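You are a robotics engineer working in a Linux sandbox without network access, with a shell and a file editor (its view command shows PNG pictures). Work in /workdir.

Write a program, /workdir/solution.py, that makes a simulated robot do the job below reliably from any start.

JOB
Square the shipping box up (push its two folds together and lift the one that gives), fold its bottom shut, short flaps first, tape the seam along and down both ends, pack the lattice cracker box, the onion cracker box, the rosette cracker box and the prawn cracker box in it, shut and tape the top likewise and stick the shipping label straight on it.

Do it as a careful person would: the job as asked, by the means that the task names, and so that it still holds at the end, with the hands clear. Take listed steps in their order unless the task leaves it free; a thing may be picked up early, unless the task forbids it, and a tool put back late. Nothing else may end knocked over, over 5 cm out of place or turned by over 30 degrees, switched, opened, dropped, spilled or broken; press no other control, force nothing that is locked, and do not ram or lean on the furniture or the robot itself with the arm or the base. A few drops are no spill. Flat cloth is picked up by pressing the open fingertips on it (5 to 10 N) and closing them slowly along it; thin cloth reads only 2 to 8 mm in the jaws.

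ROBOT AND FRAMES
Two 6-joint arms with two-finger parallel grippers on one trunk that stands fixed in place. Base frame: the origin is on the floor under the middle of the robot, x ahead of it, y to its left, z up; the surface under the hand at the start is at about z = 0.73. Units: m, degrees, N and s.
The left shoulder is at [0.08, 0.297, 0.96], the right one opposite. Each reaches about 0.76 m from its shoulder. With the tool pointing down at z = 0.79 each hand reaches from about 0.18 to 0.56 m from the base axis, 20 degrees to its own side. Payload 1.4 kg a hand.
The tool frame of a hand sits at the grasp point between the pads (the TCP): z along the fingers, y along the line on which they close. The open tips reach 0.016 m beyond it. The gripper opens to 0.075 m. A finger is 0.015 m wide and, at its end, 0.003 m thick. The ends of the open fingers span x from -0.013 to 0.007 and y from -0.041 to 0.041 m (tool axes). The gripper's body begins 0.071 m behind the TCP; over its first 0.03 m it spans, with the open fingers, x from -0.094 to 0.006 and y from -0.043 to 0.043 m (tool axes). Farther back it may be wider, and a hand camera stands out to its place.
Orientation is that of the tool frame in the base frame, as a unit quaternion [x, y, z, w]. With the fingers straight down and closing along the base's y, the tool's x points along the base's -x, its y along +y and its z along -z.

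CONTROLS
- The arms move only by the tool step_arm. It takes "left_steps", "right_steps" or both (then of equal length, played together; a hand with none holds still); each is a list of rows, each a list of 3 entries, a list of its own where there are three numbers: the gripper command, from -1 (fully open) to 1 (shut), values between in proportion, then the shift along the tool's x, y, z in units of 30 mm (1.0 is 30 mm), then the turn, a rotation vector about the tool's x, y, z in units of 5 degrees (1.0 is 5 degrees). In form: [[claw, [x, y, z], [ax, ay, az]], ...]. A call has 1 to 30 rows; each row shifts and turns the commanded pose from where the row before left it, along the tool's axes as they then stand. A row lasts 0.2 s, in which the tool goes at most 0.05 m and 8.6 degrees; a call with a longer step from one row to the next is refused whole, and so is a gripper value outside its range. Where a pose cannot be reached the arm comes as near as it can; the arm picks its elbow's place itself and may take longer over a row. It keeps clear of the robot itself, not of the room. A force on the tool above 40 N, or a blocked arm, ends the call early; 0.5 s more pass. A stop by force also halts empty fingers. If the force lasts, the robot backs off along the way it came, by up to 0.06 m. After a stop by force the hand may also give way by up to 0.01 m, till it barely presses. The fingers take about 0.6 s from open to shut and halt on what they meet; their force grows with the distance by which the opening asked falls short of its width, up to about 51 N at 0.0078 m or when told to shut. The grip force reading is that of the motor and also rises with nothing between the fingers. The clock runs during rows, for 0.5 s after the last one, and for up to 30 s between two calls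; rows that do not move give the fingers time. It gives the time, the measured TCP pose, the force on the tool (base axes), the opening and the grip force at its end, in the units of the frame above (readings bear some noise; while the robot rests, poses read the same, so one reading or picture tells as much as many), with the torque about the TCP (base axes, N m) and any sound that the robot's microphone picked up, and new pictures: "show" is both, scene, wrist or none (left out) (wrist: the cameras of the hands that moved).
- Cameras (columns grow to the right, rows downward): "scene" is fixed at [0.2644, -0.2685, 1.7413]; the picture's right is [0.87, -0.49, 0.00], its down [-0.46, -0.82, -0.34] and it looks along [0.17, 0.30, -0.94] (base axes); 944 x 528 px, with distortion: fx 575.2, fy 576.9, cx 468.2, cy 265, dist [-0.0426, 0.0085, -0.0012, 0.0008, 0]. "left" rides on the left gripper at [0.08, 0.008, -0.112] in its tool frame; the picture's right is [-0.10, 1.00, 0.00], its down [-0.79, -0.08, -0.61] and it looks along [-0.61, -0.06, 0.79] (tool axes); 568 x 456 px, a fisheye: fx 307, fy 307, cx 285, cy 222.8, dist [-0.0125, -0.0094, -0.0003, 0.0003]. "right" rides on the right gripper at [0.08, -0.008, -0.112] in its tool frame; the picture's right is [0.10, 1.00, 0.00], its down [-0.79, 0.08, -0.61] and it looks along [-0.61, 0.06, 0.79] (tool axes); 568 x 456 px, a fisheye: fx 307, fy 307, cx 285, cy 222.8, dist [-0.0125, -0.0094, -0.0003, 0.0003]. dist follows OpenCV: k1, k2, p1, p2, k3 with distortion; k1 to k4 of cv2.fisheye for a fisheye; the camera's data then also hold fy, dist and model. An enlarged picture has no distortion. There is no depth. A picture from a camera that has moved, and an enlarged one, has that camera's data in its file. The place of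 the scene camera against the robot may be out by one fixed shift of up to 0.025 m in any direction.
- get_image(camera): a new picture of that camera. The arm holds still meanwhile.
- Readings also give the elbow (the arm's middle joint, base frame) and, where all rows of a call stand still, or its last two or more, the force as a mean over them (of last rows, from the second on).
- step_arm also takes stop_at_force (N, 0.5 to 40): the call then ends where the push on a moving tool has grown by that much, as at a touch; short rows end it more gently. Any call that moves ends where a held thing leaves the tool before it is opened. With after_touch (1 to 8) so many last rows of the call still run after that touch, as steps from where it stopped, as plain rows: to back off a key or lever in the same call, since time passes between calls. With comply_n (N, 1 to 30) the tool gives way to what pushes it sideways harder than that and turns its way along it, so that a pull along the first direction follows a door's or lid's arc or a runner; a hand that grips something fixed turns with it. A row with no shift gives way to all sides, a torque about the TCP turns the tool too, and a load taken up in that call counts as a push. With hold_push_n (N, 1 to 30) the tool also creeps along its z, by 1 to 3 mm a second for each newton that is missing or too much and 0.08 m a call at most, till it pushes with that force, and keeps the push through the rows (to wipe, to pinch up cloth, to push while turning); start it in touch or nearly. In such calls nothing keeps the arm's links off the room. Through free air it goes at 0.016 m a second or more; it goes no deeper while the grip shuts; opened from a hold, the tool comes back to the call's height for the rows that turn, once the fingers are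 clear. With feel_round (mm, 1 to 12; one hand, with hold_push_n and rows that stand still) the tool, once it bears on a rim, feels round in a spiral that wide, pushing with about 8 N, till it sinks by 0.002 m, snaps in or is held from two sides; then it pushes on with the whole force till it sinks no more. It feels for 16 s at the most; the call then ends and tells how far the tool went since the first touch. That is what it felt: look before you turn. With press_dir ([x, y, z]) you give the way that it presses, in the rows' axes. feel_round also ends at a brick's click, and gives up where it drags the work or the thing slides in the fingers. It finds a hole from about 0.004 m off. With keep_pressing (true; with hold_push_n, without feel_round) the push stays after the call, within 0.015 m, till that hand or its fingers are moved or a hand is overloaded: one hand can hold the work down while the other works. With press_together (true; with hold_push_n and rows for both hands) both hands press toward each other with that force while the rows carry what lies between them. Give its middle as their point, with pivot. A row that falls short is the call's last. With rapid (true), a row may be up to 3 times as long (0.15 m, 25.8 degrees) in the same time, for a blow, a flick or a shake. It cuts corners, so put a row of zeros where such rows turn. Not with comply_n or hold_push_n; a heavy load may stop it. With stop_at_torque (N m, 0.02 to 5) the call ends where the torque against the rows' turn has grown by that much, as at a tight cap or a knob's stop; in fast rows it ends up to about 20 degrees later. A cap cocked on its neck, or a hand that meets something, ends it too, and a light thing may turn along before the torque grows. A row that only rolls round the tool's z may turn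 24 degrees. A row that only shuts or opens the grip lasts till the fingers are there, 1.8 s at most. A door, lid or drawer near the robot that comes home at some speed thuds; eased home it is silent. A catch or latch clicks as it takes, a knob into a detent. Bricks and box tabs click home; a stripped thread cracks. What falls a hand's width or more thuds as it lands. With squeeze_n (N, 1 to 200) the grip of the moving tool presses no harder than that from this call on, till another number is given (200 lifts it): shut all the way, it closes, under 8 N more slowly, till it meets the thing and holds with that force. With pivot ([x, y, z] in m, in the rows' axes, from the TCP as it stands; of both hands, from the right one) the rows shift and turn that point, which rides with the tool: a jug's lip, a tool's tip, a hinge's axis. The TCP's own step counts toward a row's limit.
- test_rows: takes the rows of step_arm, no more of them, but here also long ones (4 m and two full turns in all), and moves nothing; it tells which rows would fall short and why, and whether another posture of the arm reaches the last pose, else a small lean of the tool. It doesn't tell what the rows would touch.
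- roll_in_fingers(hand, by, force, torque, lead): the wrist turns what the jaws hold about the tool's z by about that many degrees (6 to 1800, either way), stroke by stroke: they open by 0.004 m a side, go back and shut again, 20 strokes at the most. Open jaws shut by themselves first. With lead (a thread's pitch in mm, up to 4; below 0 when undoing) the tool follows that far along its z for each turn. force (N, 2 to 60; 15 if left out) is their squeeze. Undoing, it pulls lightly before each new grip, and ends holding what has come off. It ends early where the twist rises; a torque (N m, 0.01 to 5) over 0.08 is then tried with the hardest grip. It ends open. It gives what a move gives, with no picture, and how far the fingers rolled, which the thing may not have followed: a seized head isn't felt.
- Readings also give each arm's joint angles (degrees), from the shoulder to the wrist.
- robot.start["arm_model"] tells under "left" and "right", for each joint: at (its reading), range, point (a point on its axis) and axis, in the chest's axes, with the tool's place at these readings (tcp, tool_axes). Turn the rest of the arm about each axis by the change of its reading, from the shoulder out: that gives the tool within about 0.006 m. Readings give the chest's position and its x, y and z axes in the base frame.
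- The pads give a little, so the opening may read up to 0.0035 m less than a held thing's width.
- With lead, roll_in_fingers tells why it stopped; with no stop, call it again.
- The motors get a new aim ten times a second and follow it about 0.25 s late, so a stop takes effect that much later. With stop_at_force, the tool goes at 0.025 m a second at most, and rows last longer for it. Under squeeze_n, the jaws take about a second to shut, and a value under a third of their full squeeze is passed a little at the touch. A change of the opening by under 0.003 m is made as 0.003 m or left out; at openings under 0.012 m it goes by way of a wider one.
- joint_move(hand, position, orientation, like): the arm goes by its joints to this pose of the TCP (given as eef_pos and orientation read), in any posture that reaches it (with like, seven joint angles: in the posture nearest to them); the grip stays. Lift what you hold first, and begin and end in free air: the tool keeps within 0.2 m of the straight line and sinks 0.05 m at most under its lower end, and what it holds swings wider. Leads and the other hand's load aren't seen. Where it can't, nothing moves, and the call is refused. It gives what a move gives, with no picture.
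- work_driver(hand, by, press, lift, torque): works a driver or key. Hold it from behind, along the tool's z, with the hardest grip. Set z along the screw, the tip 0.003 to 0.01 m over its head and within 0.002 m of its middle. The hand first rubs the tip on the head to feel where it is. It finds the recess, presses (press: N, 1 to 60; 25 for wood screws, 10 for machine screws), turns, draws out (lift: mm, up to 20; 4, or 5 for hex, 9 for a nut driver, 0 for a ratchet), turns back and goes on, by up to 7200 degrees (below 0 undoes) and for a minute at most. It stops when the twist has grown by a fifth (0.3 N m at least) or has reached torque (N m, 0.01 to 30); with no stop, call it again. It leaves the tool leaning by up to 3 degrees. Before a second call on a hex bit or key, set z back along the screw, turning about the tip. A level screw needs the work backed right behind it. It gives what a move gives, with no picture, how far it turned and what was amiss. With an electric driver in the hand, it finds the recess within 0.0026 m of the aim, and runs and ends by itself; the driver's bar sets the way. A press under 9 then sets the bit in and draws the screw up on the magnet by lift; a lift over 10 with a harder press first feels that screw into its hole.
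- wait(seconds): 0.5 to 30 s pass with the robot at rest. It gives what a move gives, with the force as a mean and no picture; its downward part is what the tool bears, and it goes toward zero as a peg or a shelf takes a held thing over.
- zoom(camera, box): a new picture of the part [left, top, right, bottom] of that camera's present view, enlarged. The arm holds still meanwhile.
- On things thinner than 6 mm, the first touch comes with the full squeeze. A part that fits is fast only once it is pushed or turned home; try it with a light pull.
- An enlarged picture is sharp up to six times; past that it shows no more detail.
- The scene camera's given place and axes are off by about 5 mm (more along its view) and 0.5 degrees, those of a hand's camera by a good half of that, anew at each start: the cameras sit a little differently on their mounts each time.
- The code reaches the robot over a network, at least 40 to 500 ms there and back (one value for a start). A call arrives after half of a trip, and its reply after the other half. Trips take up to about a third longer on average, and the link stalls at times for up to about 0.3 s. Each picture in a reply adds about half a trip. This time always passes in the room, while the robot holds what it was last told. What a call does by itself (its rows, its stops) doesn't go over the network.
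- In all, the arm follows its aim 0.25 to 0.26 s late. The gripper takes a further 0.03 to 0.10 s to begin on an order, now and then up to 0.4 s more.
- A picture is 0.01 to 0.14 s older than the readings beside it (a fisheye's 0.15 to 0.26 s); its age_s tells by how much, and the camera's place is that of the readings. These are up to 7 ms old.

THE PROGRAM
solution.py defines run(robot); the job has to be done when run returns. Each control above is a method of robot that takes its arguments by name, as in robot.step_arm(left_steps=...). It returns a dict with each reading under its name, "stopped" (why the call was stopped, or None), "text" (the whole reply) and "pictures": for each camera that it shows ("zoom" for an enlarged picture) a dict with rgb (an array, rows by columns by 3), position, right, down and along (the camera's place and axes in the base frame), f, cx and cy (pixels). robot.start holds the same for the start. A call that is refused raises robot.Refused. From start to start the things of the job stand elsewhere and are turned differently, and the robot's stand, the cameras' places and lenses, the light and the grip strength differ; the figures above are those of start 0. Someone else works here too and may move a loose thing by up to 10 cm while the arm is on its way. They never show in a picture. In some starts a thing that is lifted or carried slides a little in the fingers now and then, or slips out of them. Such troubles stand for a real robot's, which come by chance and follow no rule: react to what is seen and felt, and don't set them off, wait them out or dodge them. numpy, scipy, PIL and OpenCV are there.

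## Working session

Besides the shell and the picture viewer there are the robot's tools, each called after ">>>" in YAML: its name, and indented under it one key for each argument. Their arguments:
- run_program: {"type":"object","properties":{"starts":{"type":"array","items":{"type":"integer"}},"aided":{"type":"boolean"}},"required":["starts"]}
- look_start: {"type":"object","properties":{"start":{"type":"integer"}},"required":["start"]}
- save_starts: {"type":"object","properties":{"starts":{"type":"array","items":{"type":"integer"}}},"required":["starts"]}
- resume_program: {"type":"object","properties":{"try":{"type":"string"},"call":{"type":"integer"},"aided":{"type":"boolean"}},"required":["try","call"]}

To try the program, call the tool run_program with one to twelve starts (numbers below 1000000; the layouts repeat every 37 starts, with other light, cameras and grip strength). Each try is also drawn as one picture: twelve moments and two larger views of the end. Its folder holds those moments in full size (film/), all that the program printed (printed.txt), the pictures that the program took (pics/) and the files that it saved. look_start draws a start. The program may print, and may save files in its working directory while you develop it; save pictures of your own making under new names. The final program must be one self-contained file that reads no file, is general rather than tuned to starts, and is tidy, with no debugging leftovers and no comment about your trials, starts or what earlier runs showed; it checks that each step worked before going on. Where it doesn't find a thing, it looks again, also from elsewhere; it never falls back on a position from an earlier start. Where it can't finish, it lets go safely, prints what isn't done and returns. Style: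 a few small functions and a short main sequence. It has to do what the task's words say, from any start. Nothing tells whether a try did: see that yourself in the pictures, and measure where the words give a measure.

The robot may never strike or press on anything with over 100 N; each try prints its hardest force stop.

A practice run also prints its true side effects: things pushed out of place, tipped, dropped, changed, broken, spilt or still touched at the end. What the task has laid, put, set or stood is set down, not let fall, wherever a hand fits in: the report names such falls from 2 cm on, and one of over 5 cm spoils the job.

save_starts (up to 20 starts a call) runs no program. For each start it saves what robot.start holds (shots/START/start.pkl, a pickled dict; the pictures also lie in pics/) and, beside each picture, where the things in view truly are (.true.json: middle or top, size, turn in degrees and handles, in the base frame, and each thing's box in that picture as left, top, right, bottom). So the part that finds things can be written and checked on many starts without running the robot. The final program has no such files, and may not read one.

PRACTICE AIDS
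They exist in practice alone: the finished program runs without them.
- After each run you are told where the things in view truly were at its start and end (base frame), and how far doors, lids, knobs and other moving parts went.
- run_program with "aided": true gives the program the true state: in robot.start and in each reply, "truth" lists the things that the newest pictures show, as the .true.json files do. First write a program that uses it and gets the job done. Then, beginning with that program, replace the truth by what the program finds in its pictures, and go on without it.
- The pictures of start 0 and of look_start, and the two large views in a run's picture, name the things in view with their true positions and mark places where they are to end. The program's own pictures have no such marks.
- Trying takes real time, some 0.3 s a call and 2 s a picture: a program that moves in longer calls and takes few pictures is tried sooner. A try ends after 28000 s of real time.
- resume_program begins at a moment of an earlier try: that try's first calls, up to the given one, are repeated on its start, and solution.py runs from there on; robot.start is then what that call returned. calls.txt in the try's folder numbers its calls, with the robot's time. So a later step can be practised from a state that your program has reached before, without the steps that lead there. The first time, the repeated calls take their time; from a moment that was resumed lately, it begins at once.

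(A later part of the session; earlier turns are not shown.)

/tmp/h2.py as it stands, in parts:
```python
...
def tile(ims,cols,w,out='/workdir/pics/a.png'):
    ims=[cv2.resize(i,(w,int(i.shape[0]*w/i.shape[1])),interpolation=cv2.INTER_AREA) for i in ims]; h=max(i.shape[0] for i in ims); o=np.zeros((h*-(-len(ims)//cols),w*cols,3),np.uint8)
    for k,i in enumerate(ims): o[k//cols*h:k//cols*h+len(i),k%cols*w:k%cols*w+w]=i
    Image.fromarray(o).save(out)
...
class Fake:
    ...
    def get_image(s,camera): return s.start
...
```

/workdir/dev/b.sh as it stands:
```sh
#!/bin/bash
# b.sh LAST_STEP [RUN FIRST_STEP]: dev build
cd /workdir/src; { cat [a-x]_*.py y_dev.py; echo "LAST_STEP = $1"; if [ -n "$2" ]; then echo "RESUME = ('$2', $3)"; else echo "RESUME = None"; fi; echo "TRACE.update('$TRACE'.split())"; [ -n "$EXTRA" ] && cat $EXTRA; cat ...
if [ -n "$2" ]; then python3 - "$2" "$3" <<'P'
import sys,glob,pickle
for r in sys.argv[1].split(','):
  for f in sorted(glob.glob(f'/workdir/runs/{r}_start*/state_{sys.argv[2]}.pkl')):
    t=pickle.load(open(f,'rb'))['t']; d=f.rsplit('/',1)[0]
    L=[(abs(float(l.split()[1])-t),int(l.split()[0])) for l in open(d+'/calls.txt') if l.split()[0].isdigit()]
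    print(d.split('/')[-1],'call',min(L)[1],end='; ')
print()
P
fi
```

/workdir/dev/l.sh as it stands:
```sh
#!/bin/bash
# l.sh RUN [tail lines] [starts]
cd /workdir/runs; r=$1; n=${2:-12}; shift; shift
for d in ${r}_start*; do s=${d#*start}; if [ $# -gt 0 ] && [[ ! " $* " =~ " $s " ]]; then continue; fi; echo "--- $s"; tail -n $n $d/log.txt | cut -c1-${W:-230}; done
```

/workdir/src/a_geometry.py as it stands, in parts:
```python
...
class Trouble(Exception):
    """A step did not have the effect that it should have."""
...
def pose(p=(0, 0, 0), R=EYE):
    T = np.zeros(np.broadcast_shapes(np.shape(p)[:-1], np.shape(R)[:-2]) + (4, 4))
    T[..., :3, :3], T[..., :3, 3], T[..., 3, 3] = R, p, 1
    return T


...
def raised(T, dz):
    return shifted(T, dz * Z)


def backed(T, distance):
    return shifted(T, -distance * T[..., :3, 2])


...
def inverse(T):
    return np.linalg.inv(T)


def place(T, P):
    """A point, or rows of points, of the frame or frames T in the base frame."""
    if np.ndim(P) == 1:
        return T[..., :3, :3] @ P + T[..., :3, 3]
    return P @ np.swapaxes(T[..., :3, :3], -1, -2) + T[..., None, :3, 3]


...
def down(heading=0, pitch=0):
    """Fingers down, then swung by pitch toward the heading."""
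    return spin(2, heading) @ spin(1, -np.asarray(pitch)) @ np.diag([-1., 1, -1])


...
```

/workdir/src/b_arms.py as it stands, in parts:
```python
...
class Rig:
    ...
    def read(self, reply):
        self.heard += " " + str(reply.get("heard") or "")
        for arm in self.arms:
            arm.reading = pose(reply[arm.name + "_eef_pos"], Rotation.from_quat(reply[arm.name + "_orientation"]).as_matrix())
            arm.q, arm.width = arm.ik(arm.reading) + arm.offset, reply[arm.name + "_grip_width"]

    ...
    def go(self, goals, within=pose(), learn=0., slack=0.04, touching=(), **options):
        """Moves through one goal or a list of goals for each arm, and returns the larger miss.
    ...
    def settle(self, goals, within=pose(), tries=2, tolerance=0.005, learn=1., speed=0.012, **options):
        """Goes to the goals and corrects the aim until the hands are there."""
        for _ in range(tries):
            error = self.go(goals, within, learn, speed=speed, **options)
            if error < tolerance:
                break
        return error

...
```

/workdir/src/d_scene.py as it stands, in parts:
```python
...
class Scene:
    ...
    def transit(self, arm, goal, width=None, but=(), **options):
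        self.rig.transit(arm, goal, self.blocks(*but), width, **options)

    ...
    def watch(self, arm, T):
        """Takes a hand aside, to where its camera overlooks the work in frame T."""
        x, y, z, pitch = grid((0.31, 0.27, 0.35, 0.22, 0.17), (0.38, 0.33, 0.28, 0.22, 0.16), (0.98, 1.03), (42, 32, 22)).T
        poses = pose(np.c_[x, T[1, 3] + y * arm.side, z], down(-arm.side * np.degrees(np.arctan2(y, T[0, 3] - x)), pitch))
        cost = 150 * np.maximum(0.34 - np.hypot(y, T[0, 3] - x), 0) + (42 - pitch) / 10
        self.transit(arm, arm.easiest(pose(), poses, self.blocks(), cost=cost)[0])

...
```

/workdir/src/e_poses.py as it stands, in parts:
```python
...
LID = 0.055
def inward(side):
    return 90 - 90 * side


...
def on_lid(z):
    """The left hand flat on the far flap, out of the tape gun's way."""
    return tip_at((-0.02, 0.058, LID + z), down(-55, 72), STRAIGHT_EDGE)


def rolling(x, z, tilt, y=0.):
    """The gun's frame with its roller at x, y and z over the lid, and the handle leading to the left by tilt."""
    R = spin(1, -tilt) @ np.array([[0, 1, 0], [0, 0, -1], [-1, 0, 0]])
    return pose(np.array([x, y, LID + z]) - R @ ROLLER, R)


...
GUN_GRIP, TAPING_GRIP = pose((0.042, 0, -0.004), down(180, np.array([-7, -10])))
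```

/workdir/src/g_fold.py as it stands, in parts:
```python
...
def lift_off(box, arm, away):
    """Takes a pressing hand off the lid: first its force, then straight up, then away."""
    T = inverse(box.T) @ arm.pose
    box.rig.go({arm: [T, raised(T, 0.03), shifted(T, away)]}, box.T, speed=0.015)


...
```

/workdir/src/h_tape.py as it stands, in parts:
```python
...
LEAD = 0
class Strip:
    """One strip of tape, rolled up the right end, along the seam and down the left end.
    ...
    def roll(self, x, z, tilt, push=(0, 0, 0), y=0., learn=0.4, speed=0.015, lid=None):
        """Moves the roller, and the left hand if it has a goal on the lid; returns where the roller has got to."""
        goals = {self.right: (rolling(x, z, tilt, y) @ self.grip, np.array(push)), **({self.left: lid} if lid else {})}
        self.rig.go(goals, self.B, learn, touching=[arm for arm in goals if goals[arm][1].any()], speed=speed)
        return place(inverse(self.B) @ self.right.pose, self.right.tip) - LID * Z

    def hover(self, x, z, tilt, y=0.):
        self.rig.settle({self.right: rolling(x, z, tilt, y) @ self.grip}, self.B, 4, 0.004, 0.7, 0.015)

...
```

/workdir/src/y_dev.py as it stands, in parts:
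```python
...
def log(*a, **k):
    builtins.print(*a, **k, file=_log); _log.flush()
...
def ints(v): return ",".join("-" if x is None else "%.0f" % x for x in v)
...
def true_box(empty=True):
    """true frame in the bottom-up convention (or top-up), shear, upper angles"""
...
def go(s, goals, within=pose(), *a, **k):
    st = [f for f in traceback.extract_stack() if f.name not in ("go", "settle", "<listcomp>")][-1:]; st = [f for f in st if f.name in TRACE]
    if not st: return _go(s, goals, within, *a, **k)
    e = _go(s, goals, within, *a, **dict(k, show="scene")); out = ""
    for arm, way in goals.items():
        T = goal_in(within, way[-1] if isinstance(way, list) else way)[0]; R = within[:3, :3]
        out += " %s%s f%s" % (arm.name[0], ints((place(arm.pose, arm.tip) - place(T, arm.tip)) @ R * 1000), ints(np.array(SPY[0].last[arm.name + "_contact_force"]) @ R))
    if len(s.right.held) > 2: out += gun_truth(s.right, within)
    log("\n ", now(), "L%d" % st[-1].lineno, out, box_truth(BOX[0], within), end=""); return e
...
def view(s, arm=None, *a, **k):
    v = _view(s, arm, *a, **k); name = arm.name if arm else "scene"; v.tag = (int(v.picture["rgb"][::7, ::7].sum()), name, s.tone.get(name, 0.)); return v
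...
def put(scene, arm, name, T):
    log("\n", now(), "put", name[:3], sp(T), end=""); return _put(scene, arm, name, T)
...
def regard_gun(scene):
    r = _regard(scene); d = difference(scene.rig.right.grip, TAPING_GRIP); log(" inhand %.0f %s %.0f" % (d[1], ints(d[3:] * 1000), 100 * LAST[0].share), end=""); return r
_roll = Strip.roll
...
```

View /workdir/pics/a.png

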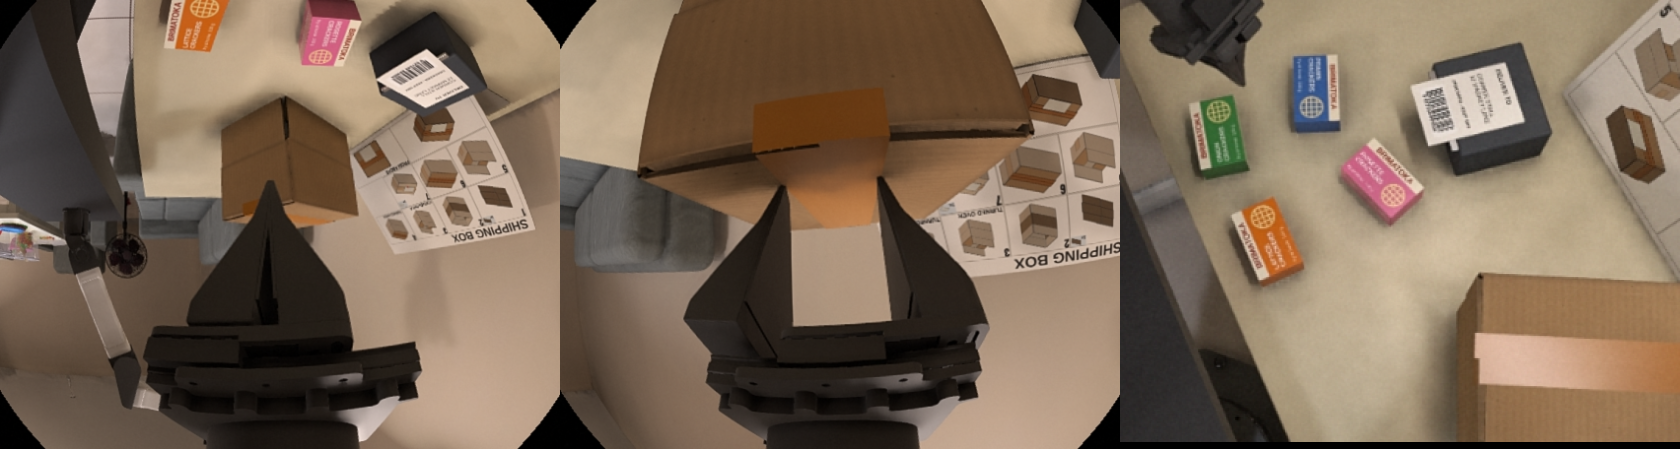

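```bash
cd /workdir; cat > /tmp/x1.py <<'E'
_tape = tape
def tape(box):
    r = _tape(box); log(" whole", r); box.scene.view(box.rig.left); raise Trouble("stop")
E
sed -i 's/st = \[f for f in traceback.extract_stack() if f.name not in ("go", "settle", "<listcomp>")\]\[-1:\]; st = \[f for f in st if f.name in TRACE\]/st = [f for f in traceback.extract_stack() if f.name not in ("go", "settle", "<listcomp>", "roll", "hover")][-1:]; st = [f for f in st if f.name in TRACE]/' src/y_dev.py
TRACE="down_left_end along_seam PTS" EXTRA=/tmp/x1.py dev/b.sh 5 105 5
```

```text
105_start74 call 283; 105_start75 call 293; 105_start77 call 286; 105_start79 call 289; 105_start81 call 283; 105_start82 call 290; 105_start85 call 337; 
```

>>> resume_program:
  try: "105_start81"
  call: 283
  aided: true

```text
start 81: the program ran to its end; ended at 583 s after 59 calls; force stops 0; side effects: order gun is still touched; picture: runs/111_start81/film.png
truly, at the start (base frame, m): shipping box middle [0.463, -0.044, 0.732], turned -126.0 degrees; lattice cracker box middle [0.281, 0.165, 0.749], turned 89.0 degrees; shipping box inside top [0.427, -0.017, 0.813], turned -126.0 degrees; onion cracker box middle [0.279, 0.308, 0.749], turned 77.0 degrees; rosette cracker box middle [0.432, 0.175, 0.749], turned -72.0 degrees; prawn cracker box middle [0.408, 0.31, 0.749], turned -113.0 degrees; shipping label middle [0.552, 0.202, 0.805], turned -100.0 degrees; shipping box back bottom flap middle [0.296, -0.12, 0.741], turned to 0.0 degrees (shut 90.0, open 0.0); shipping box front bottom flap middle [0.389, 0.01, 0.732], turned to 0.0 degrees (shut 90.0, open 0.0); shipping box left bottom flap middle [0.41, 0.032, 0.738], turned to 0.0 degrees (shut 90.0, open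 0.0); shipping box right bottom flap middle [0.282, -0.147, 0.735], turned to -0.0 degrees (shut 90.0, open 0.0); shipping box back wall middle [0.37, -0.173, 0.741], turned to 178.0 degrees (shut 90.0, open 0.0); shipping box left wall middle [0.481, -0.019, 0.738], turned to 2.0 degrees (shut 90.0, open 0.0); label feeder middle [0.577, 0.198, 0.767], turned -100.0 degrees; shipping box back top flap middle [0.444, -0.227, 0.741], turned to 0.0 degrees (shut 90.0, open 0.0); shipping box front top flap middle [0.538, -0.097, 0.732], turned to 0.0 degrees (shut 90.0, open 0.0)
truly, at the end (base frame, m): shipping box middle [0.475, -0.195, 0.861], turned -28.0 degrees; lattice cracker box middle [0.281, 0.165, 0.749], turned 89.0 degrees; shipping box inside top [0.514, -0.123, 0.906], turned -28.0 degrees; onion cracker box middle [0.279, 0.308, 0.749], turned 77.0 degrees; rosette cracker box middle [0.432, 0.175, 0.749], turned -72.0 degrees; prawn cracker box middle [0.408, 0.31, 0.749], turned -113.0 degrees; shipping label middle [0.552, 0.202, 0.805], turned -100.0 degrees; red tape gun middle [0.336, -0.005, 1.15], turned -29.0 degrees; shipping box left bottom flap middle [0.45, -0.087, 0.908], turned to 90.0 degrees (shut 90.0, open 0.0); label feeder middle [0.577, 0.198, 0.767], turned -100.0 degrees; shipping box left wall middle [0.413, -0.068, 0.861], turned to 91.7 degrees (shut 90.0, open 0.0); shipping box back bottom flap middle [0.529, -0.084, 0.912], turned to 90.3 degrees (shut 90.0, open 0.0); shipping box front bottom flap middle [0.494, -0.159, 0.912], turned to 90.1 degrees (shut 90.0, open 0.0); shipping box left top flap middle [0.413, -0.068, 0.774], turned to -0.7 degrees (shut 90.0, open 0.0); shipping box back wall middle [0.548,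 -0.048, 0.861], turned to 88.3 degrees (shut 90.0, open 0.0); shipping box right bottom flap middle [0.574, -0.157, 0.908], turned to 90.3 degrees (shut 90.0, open 0.0)
truly, parts that move: shipping box back bottom flap turns from 90 (shut) to 0 (open) degrees: 0 at the start, 0 to 90.3 on the way, 90.3 at the end; shipping box front bottom flap turns from 90 (shut) to 0 (open) degrees: 0 at the start, 0 to 90.3 on the way, 90.1 at the end; shipping box left bottom flap turns from 90 (shut) to 0 (open) degrees: 0 at the start, 0 to 90 on the way, 90 at the end; shipping box right bottom flap turns from 90 (shut) to 0 (open) degrees: -0 at the start, -0 to 90.4 on the way, 90.3 at the end; shipping box back wall turns from 90 (shut) to 0 (open) degrees: 178 at the start, 87.9 to 178 on the way, 88.3 at the end; shipping box left wall turns from 90 (shut) to 0 (open) degrees: 2 at the start, 2 to 92.1 on the way, 91.7 at the end; shipping box back top flap turns from 90 (shut) to 0 (open) degrees: 0 at the start, 0 to 1.4 on the way, 0.1 at the end; shipping box front top flap turns from 90 (shut) to 0 (open) degrees: 0 at the start, 0 to 0 on the way, 0 at the end
```

```bash
cd /workdir; W=260 dev/l.sh 111 22
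```

```text
--- 81
  #34 L1797  r5,-1,-0 f3,0,4 R20,-1,12 G2,-3,2  T92[90,90,90,90] @-3,-6,-2/0,0,-1 P-64,8,53 23,5,69 th0 20,12R
  #37 L1803  r-10,-3,-2 f2,1,4 R-25,-3,10 G1,-3,3  T92[90,90,90,90] @-3,-6,-2/0,0,-1 P-37,85,112 -22,3,67 th0 -25,10RR
  #38 L1803  r-6,-2,-4 f0,1,4 R-51,-2,8 G-2,-1,4  T92[90,90,90,90] @-3,-6,-2/0,0,-1 P-36,85,112 -48,3,65 th0 -51,8R
  #39 L1803  r-2,-3,-5 f1,0,2 R-77,-3,7 G-4,1,3  T92[90,90,90,90] @-3,-6,-2/0,0,-1 P-36,86,112 -75,2,64 th0 -77,7R
  #40 L1804  l-1,4,0 f-2,0,0 R-78,-3,9 G-3,-0,3  T92[90,90,90,90] @-3,-6,0/0,0,-1 P-18,67,87 -75,2,64 th0
  #41 L1805  l-2,5,-11 f-1,1,11 R-78,-3,9 G-3,-0,3  T92[90,90,90,90] @-3,-6,0/0,0,-1 P-19,67,53 -75,2,64 th0
  #42 L1806  r-2,-1,-4 f1,1,1 R-92,-1,8 G-4,1,2  T92[90,90,90,90] @-3,-6,-2/0,0,-1 P-19,67,53 -89,4,65 th0 -92,8
  #43 L1808  r-1,1,-4 f1,1,-1 R-101,1,8 G-5,1,1  T92[90,90,90,90] @-3,-6,-2/0,0,-1 P-19,67,53 -99,6,65 th0 -101,8
  #44 L1808  r-1,1,-4 f1,3,-1 R-111,1,8 G-6,1,2  T92[90,90,90,90] @-3,-6,-2/0,0,-1 P-19,67,53 -108,6,65 th0 -111,8
  #45 L1808  r-9,-3,-16 f0,1,-2 R-129,-3,-4 G-5,1,0  T92[90,90,90,90] @-3,-6,-2/0,0,-1 P-19,67,53 -126,2,53 th0 -129,-4R
  #46 L1812  r4,8,11 f0,-2,-3 R-133,8,-3 G-6,1,1  T92[90,90,90,90] @-3,-6,2/0,0,-1 P-19,67,53 -130,13,49 th0
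  #47 L1812  r4,-1,1 f1,-1,-5 R-133,-1,-13 G-6,1,1  T92[90,90,90,90] @-3,-6,2/0,0,-1 P-19,67,53 -130,4,40 th0
  #48 L1812  r3,-1,-0 f-1,-2,-6 R-135,-1,-14 G-6,1,-0  T92[90,90,90,90] @-3,-6,2/0,0,-1 P-19,67,53 -132,4,39 th0
  #49 L1819  r7,-4,-1 f-3,-1,-5 l-7,-2,-9 f-0,0,11 R-118,-4,-15 G-9,2,0  T92[90,90,90,90] @6,-6,2/0,-0,1 P-31,61,53 -124,3,38 th0 -118,-15R
  #50 L1819  r1,6,10 f-5,-1,-2 l-6,-2,-9 f1,-0,12 R-117,6,-24 G-9,2,-0  T92[90,90,90,90] @6,-6,2/0,-0,0 P-30,61,53 -123,13,29 th0 -117,-24
  #51 L1819  r0,5,5 f-5,-0,-2 l-6,-3,-9 f-0,0,11 R-117,5,-47 G-9,2,-0  T92[90,90,90,90] @6,-6,2/0,-0,0 P-30,60,52 -123,12,6 th0 -117,-47
  #52 L1823  r4,-2,-9 f-4,0,-7 R-113,-2,-61 G-8,1,0  T92[90,90,90,90] @11,-7,2/0,0,1 P-35,60,52 -124,6,-8 th0 -113,-61S
  #53 L1824  r3,-4,-7 f0,1,-7 l4,3,-7 f1,1,7 R-153,-4,-57 G-5,0,-0  T92[90,90,90,90] @11,-7,2/0,0,1 P-25,66,55 -164,6,-5 th0 -153,-57
  #54 L1825  r1,-2,-5 f-0,-1,-6 R-160,-2,45 G-5,1,1  T92[90,90,90,90] @11,-7,2/0,0,1 P-25,66,55 -171,8,98 th0 -160,45 whole False

 #58 EXC Trouble('stop') tape_seam:1867 tape:2262
```

```bash
cd /tmp; ls /workdir/runs/111_start81/pics/*.png | xargs -n1 basename | tr '\n' ' '; cat > u2.py <<'E'
exec(open('/tmp/h2.py').read())
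d='/workdir/runs/111_start81/pics/'
r=sorted(glob.glob(d+'*_right.png')); s=sorted(glob.glob(d+'*_scene.png'))
L=lambda f:np.array(Image.open(f).convert('RGB'))
tile([L(r[-2]),L(r[-1]),L(s[8])[130:528,330:830]],3,560)
E
python3 u2.py
```

```text
327_scene.png 328_right.png 334_right.png 337_right.png 353_scene.png 354_scene.png 355_scene.png 356_scene.png 357_scene.png 358_scene.png 359_scene.png 362_scene.png 363_scene.png 364_scene.png 365_scene.png 366_scene.png 367_scene.png 368_scene.png 369_scene.png 370_scene.png 371_scene.png 372_scene.png 373_scene.png 374_scene.png 375_scene.png 376_scene.png 377_scene.png 378_scene.png 379_scene.png 383_left.png 384_scene.png 
```

View /workdir/pics/a.png

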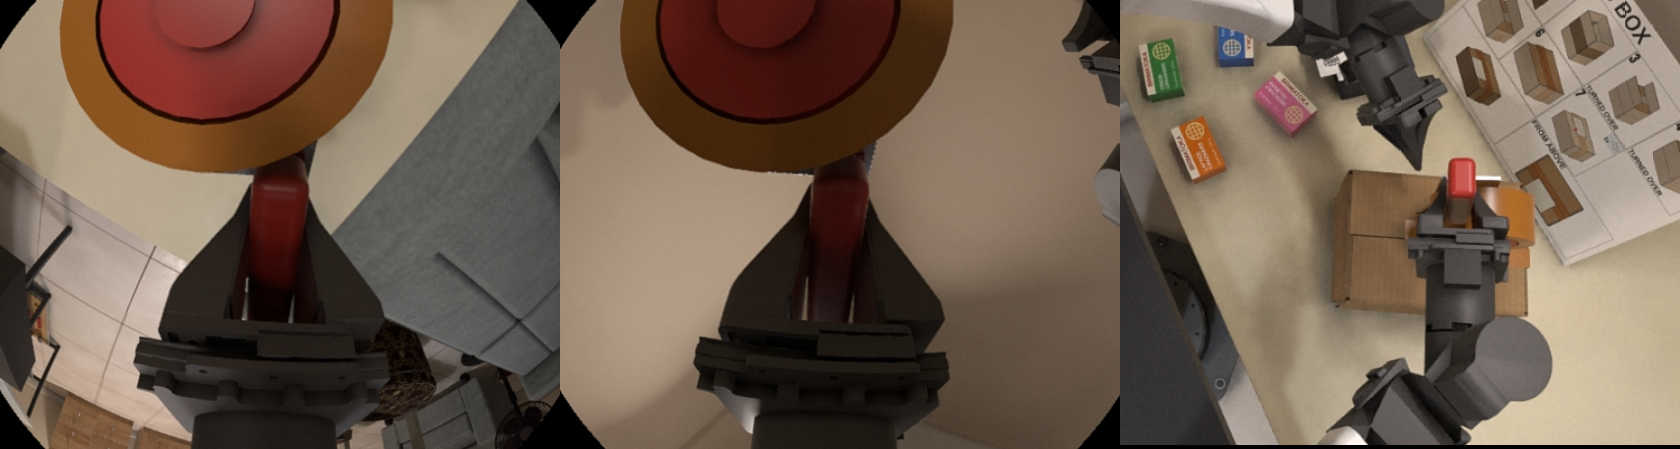

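```bash
cd /workdir; cat > /tmp/x1.py <<'E'
def tr(s, *a, **k):
    n = len(s.rig.heard); MUTE[:] = [1]; r = _roll(s, *a, **k); MUTE.clear(); h = "".join(w[0].upper() for w in re.findall("rip|snap|thud", s.rig.heard[n:]))
    if h or 1:
        s.rig.robot.get_image(camera="scene"); T = true_box()[0]
        log(" %s%s" % (ints((place(inverse(T) @ s.right.pose, s.right.tip) - LID * Z) * 1000), h), end="")
    return r
def tape(box):
    scene, rig, (left, right) = box.scene, box.rig, box.rig.arms
    scene.transit(right, box.T @ rolling(0.1, 0.06, LEAD, -0.05) @ TAPING_GRIP, speed=0.025); regard_gun(scene)
    s = Strip(box); s.B = s.B @ pose((0, -0.006, 0))
    s.hover(0.085, 0.025, LEAD, -0.055)
    s.B = raised(s.B, s.roll(0.085, 0.008, LEAD, -4 * Z, -0.055, speed=0.006)[2] - 0.012)
    s.roll(0.1, 0.03, LEAD, y=-0.04); s.hover(0.14, 0.02, LEAD); s.hover(0.14, -0.075, LEAD); log("\nright", end="")
    for z in np.r_[-0.075, np.arange(-0.075, -0.004, 0.007)]:
        s.x = tr(s, 0.122, z, LEAD, -4.5 * X)[0]
    s.roll(s.x + 0.016, -0.01, LEAD); s.roll(s.x + 0.016, 0.024, LEAD); s.hover(s.x - 0.018, 0.02, LEAD); log("\nlid", end="")
    for x in np.arange(0.102, 0.01, -0.01): tr(s, x, 0.012, 0, -7 * Z)
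    lift_off(box, left, (-0.06, 0.1, 0.06)); scene.transit(left, box.T @ backed(on_lid(0.04), 0.03), 0)
    for x in np.arange(0.0, -0.075, -0.012): tr(s, x, 0.012, np.interp(x, (-0.075, 0.015), (48, 0)), -7 * Z)
    rig.settle({left: on_lid(0.025)}, box.T); rig.go({left: (on_lid(0.002), -14 * Z)}, box.T, 0.5, touching=[left], speed=0.008)
    top = tr(s, -0.08, 0.012, 50, -6 * Z)[2]
    for x in np.arange(-0.09, -0.16, -0.01):
        s.x, _, z = tr(s, x, 0.012, 50, -6 * Z, learn=0.2)
        if z < top - 0.008: break
    s.B = raised(s.B, top - 0.012); s.hover(s.x - 0.008, -0.008, 50); x = s.x; log("\nleft", end="")
    for z in np.arange(-0.008, -0.078, -0.007):
        x = tr(s, x + 0.004, z, 50, 4.5 * X, lid=(on_lid(0.002), -14 * Z - 3 * X))[0] - 0.004
    for tilt in (45, 40, 32): tr(s, x + 0.004, -0.07, tilt, 4 * X)
    s.roll(x - 0.035, -0.05, 35, lid=(on_lid(0.002), -8 * Z)); s.roll(x - 0.04, 0.05, 35)
    rig.go({right: [right.pose, raised(right.pose, 0.04)]}, speed=0.015); lift_off(box, left, (-0.04, 0.04, 0.06)); scene.watch(left, box.T)
    put(scene, right, "gun", scene.aside["gun"])
    for arm in rig.arms:
        scene.transit(arm, box.T @ pose((-0.17 * arm.side, 0, 0.11), down(inward(arm.side) + (0 if arm.side > 0 else -50), 50))); scene.view(arm)
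    raise Trouble("stop")
E
EXTRA=/tmp/x1.py dev/b.sh 5 105 5
```

```text
105_start74 call 283; 105_start75 call 293; 105_start77 call 286; 105_start79 call 289; 105_start81 call 283; 105_start82 call 290; 105_start85 call 337; 
```

>>> resume_program:
  try: "105_start81"
  call: 283
  aided: true

```text
start 81: the program ran to its end; ended at 668 s after 147 calls; force stops 0; side effects: none; picture: runs/112_start81/film.png
truly, at the start (base frame, m): shipping box middle [0.463, -0.044, 0.732], turned -126.0 degrees; lattice cracker box middle [0.281, 0.165, 0.749], turned 89.0 degrees; shipping box inside top [0.427, -0.017, 0.813], turned -126.0 degrees; onion cracker box middle [0.279, 0.308, 0.749], turned 77.0 degrees; rosette cracker box middle [0.432, 0.175, 0.749], turned -72.0 degrees; prawn cracker box middle [0.408, 0.31, 0.749], turned -113.0 degrees; shipping label middle [0.552, 0.202, 0.805], turned -100.0 degrees; shipping box back bottom flap middle [0.296, -0.12, 0.741], turned to 0.0 degrees (shut 90.0, open 0.0); shipping box front bottom flap middle [0.389, 0.01, 0.732], turned to 0.0 degrees (shut 90.0, open 0.0); shipping box left bottom flap middle [0.41, 0.032, 0.738], turned to 0.0 degrees (shut 90.0, open 0.0); shipping box right bottom flap middle [0.282, -0.147, 0.735], turned to -0.0 degrees (shut 90.0, open 0.0); shipping box back wall middle [0.37, -0.173, 0.741], turned to 178.0 degrees (shut 90.0, open 0.0); shipping box left wall middle [0.481, -0.019, 0.738], turned to 2.0 degrees (shut 90.0, open 0.0); label feeder middle [0.577, 0.198, 0.767], turned -100.0 degrees; shipping box back top flap middle [0.444, -0.227, 0.741], turned to 0.0 degrees (shut 90.0, open 0.0); shipping box front top flap middle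 [0.538, -0.097, 0.732], turned to 0.0 degrees (shut 90.0, open 0.0)
truly, at the end (base frame, m): shipping box middle [0.495, -0.205, 0.861], turned -27.0 degrees; lattice cracker box middle [0.281, 0.165, 0.749], turned 89.0 degrees; shipping box inside top [0.533, -0.132, 0.906], turned -27.0 degrees; onion cracker box middle [0.279, 0.308, 0.749], turned 77.0 degrees; rosette cracker box middle [0.432, 0.175, 0.749], turned -72.0 degrees; prawn cracker box middle [0.408, 0.31, 0.749], turned -113.0 degrees; shipping label middle [0.552, 0.202, 0.805], turned -100.0 degrees; shipping box left wall middle [0.431, -0.079, 0.861], turned to 91.7 degrees (shut 90.0, open 0.0); shipping box left bottom flap middle [0.468, -0.097, 0.908], turned to 90.0 degrees (shut 90.0, open 0.0); shipping box back bottom flap middle [0.547, -0.093, 0.912], turned to 90.3 degrees (shut 90.0, open 0.0); shipping box left top flap middle [0.431, -0.079, 0.774], turned to -0.6 degrees (shut 90.0, open 0.0); shipping box front bottom flap middle [0.514, -0.169, 0.912], turned to 90.1 degrees (shut 90.0, open 0.0); shipping box back wall middle [0.566, -0.057, 0.861], turned to 88.3 degrees (shut 90.0, open 0.0); shipping box right bottom flap middle [0.593, -0.165, 0.908], turned to 90.2 degrees (shut 90.0, open 0.0); shipping box back top flap middle [0.566, -0.057, 0.77], turned to 0.4 degrees (shut 90.0, open 0.0); shipping box front top flap middle [0.495, -0.205, 0.77], turned to -0.8 degrees (shut 90.0, open 0.0)
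truly, parts that move: shipping box back bottom flap turns from 90 (shut) to 0 (open) degrees: 0 at the start, 0 to 90.3 on the way, 90.3 at the end; shipping box front bottom flap turns from 90 (shut) to 0 (open) degrees: 0 at the start, 0 to 90.3 on the way, 90.1 at the end; shipping box left bottom flap turns from 90 (shut) to 0 (open) degrees: 0 at the start, 0 to 90 on the way, 90 at the end; shipping box right bottom flap turns from 90 (shut) to 0 (open) degrees: -0 at the start, -0 to 90.4 on the way, 90.2 at the end; shipping box back wall turns from 90 (shut) to 0 (open) degrees: 178 at the start, 87.9 to 178 on the way, 88.3 at the end; shipping box left wall turns from 90 (shut) to 0 (open) degrees: 2 at the start, 2 to 92.1 on the way, 91.7 at the end; shipping box back top flap turns from 90 (shut) to 0 (open) degrees: 0 at the start, 0 to 1.4 on the way, 0.4 at the end; shipping box front top flap turns from 90 (shut) to 0 (open) degrees: 0 at the start, -0.9 to 0 on the way, -0.8 at the end
```

```bash
cd /workdir; W=900 dev/l.sh 112 22; ls runs/112_start81/pics/*_[lr]*.png | tail -4
```

```text
--- 81

== 5 tape_seam #0 t=473
 #0 take r gun 8 gun 11,4/0; w22 True inhand 7 -5,0,-0 90 inhand 6 -5,0,-1 88 83,14 96,40
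right 121,1,-80 121,1,-79 121,2,-72 121,1,-68 121,2,-58 121,1,-50 121,2,-42R 121,1,-33R 121,1,-27 121,0,-20 121,1,-11R 121,1,-4 127,8 131,35
lid 102,0,14R 100,1,15 94,1,14 84,1,14R 72,2,14R 59,1,14 45,1,14R 36,1,13R 26,1,13 15,0,13R -6,-1,12R -14,-1,12 -26,-2,11R -37,-2,11 -47,-2,10R -58,-2,10R -70,-2,9 -76,-1,9R -85,-0,10 -96,-1,9R -106,-1,9 -128,-5,-6
left -123,-5,-12R -123,-0,-13 -122,6,-17 -123,4,-27R -123,5,-37 -122,6,-44R -123,5,-53 -123,4,-59 -123,4,-66 -123,2,-73 -123,-4,-81 -123,8,-67 -127,13,-58 -143,-65 -151,40S
 #130 put gun (0.322,-0.604,29) inhand 6 -6,0,-1 90 gun 11,3/0;
 #146 EXC Trouble('stop') tape_seam:1867 tape:2293

runs/112_start81/pics/466_left.png
runs/112_start81/pics/467_right.png
runs/112_start81/pics/469_left.png
runs/112_start81/pics/472_right.png
```

```bash
cd /tmp; cat > u2.py <<'E'
exec(open('/tmp/h2.py').read())
d='/workdir/runs/112_start81/pics/'
L=lambda f:np.array(Image.open(d+f).convert('RGB'))
tile([L('469_left.png'),L('472_right.png')],2,568)
E
python3 u2.py
```

```text
(no output)
```

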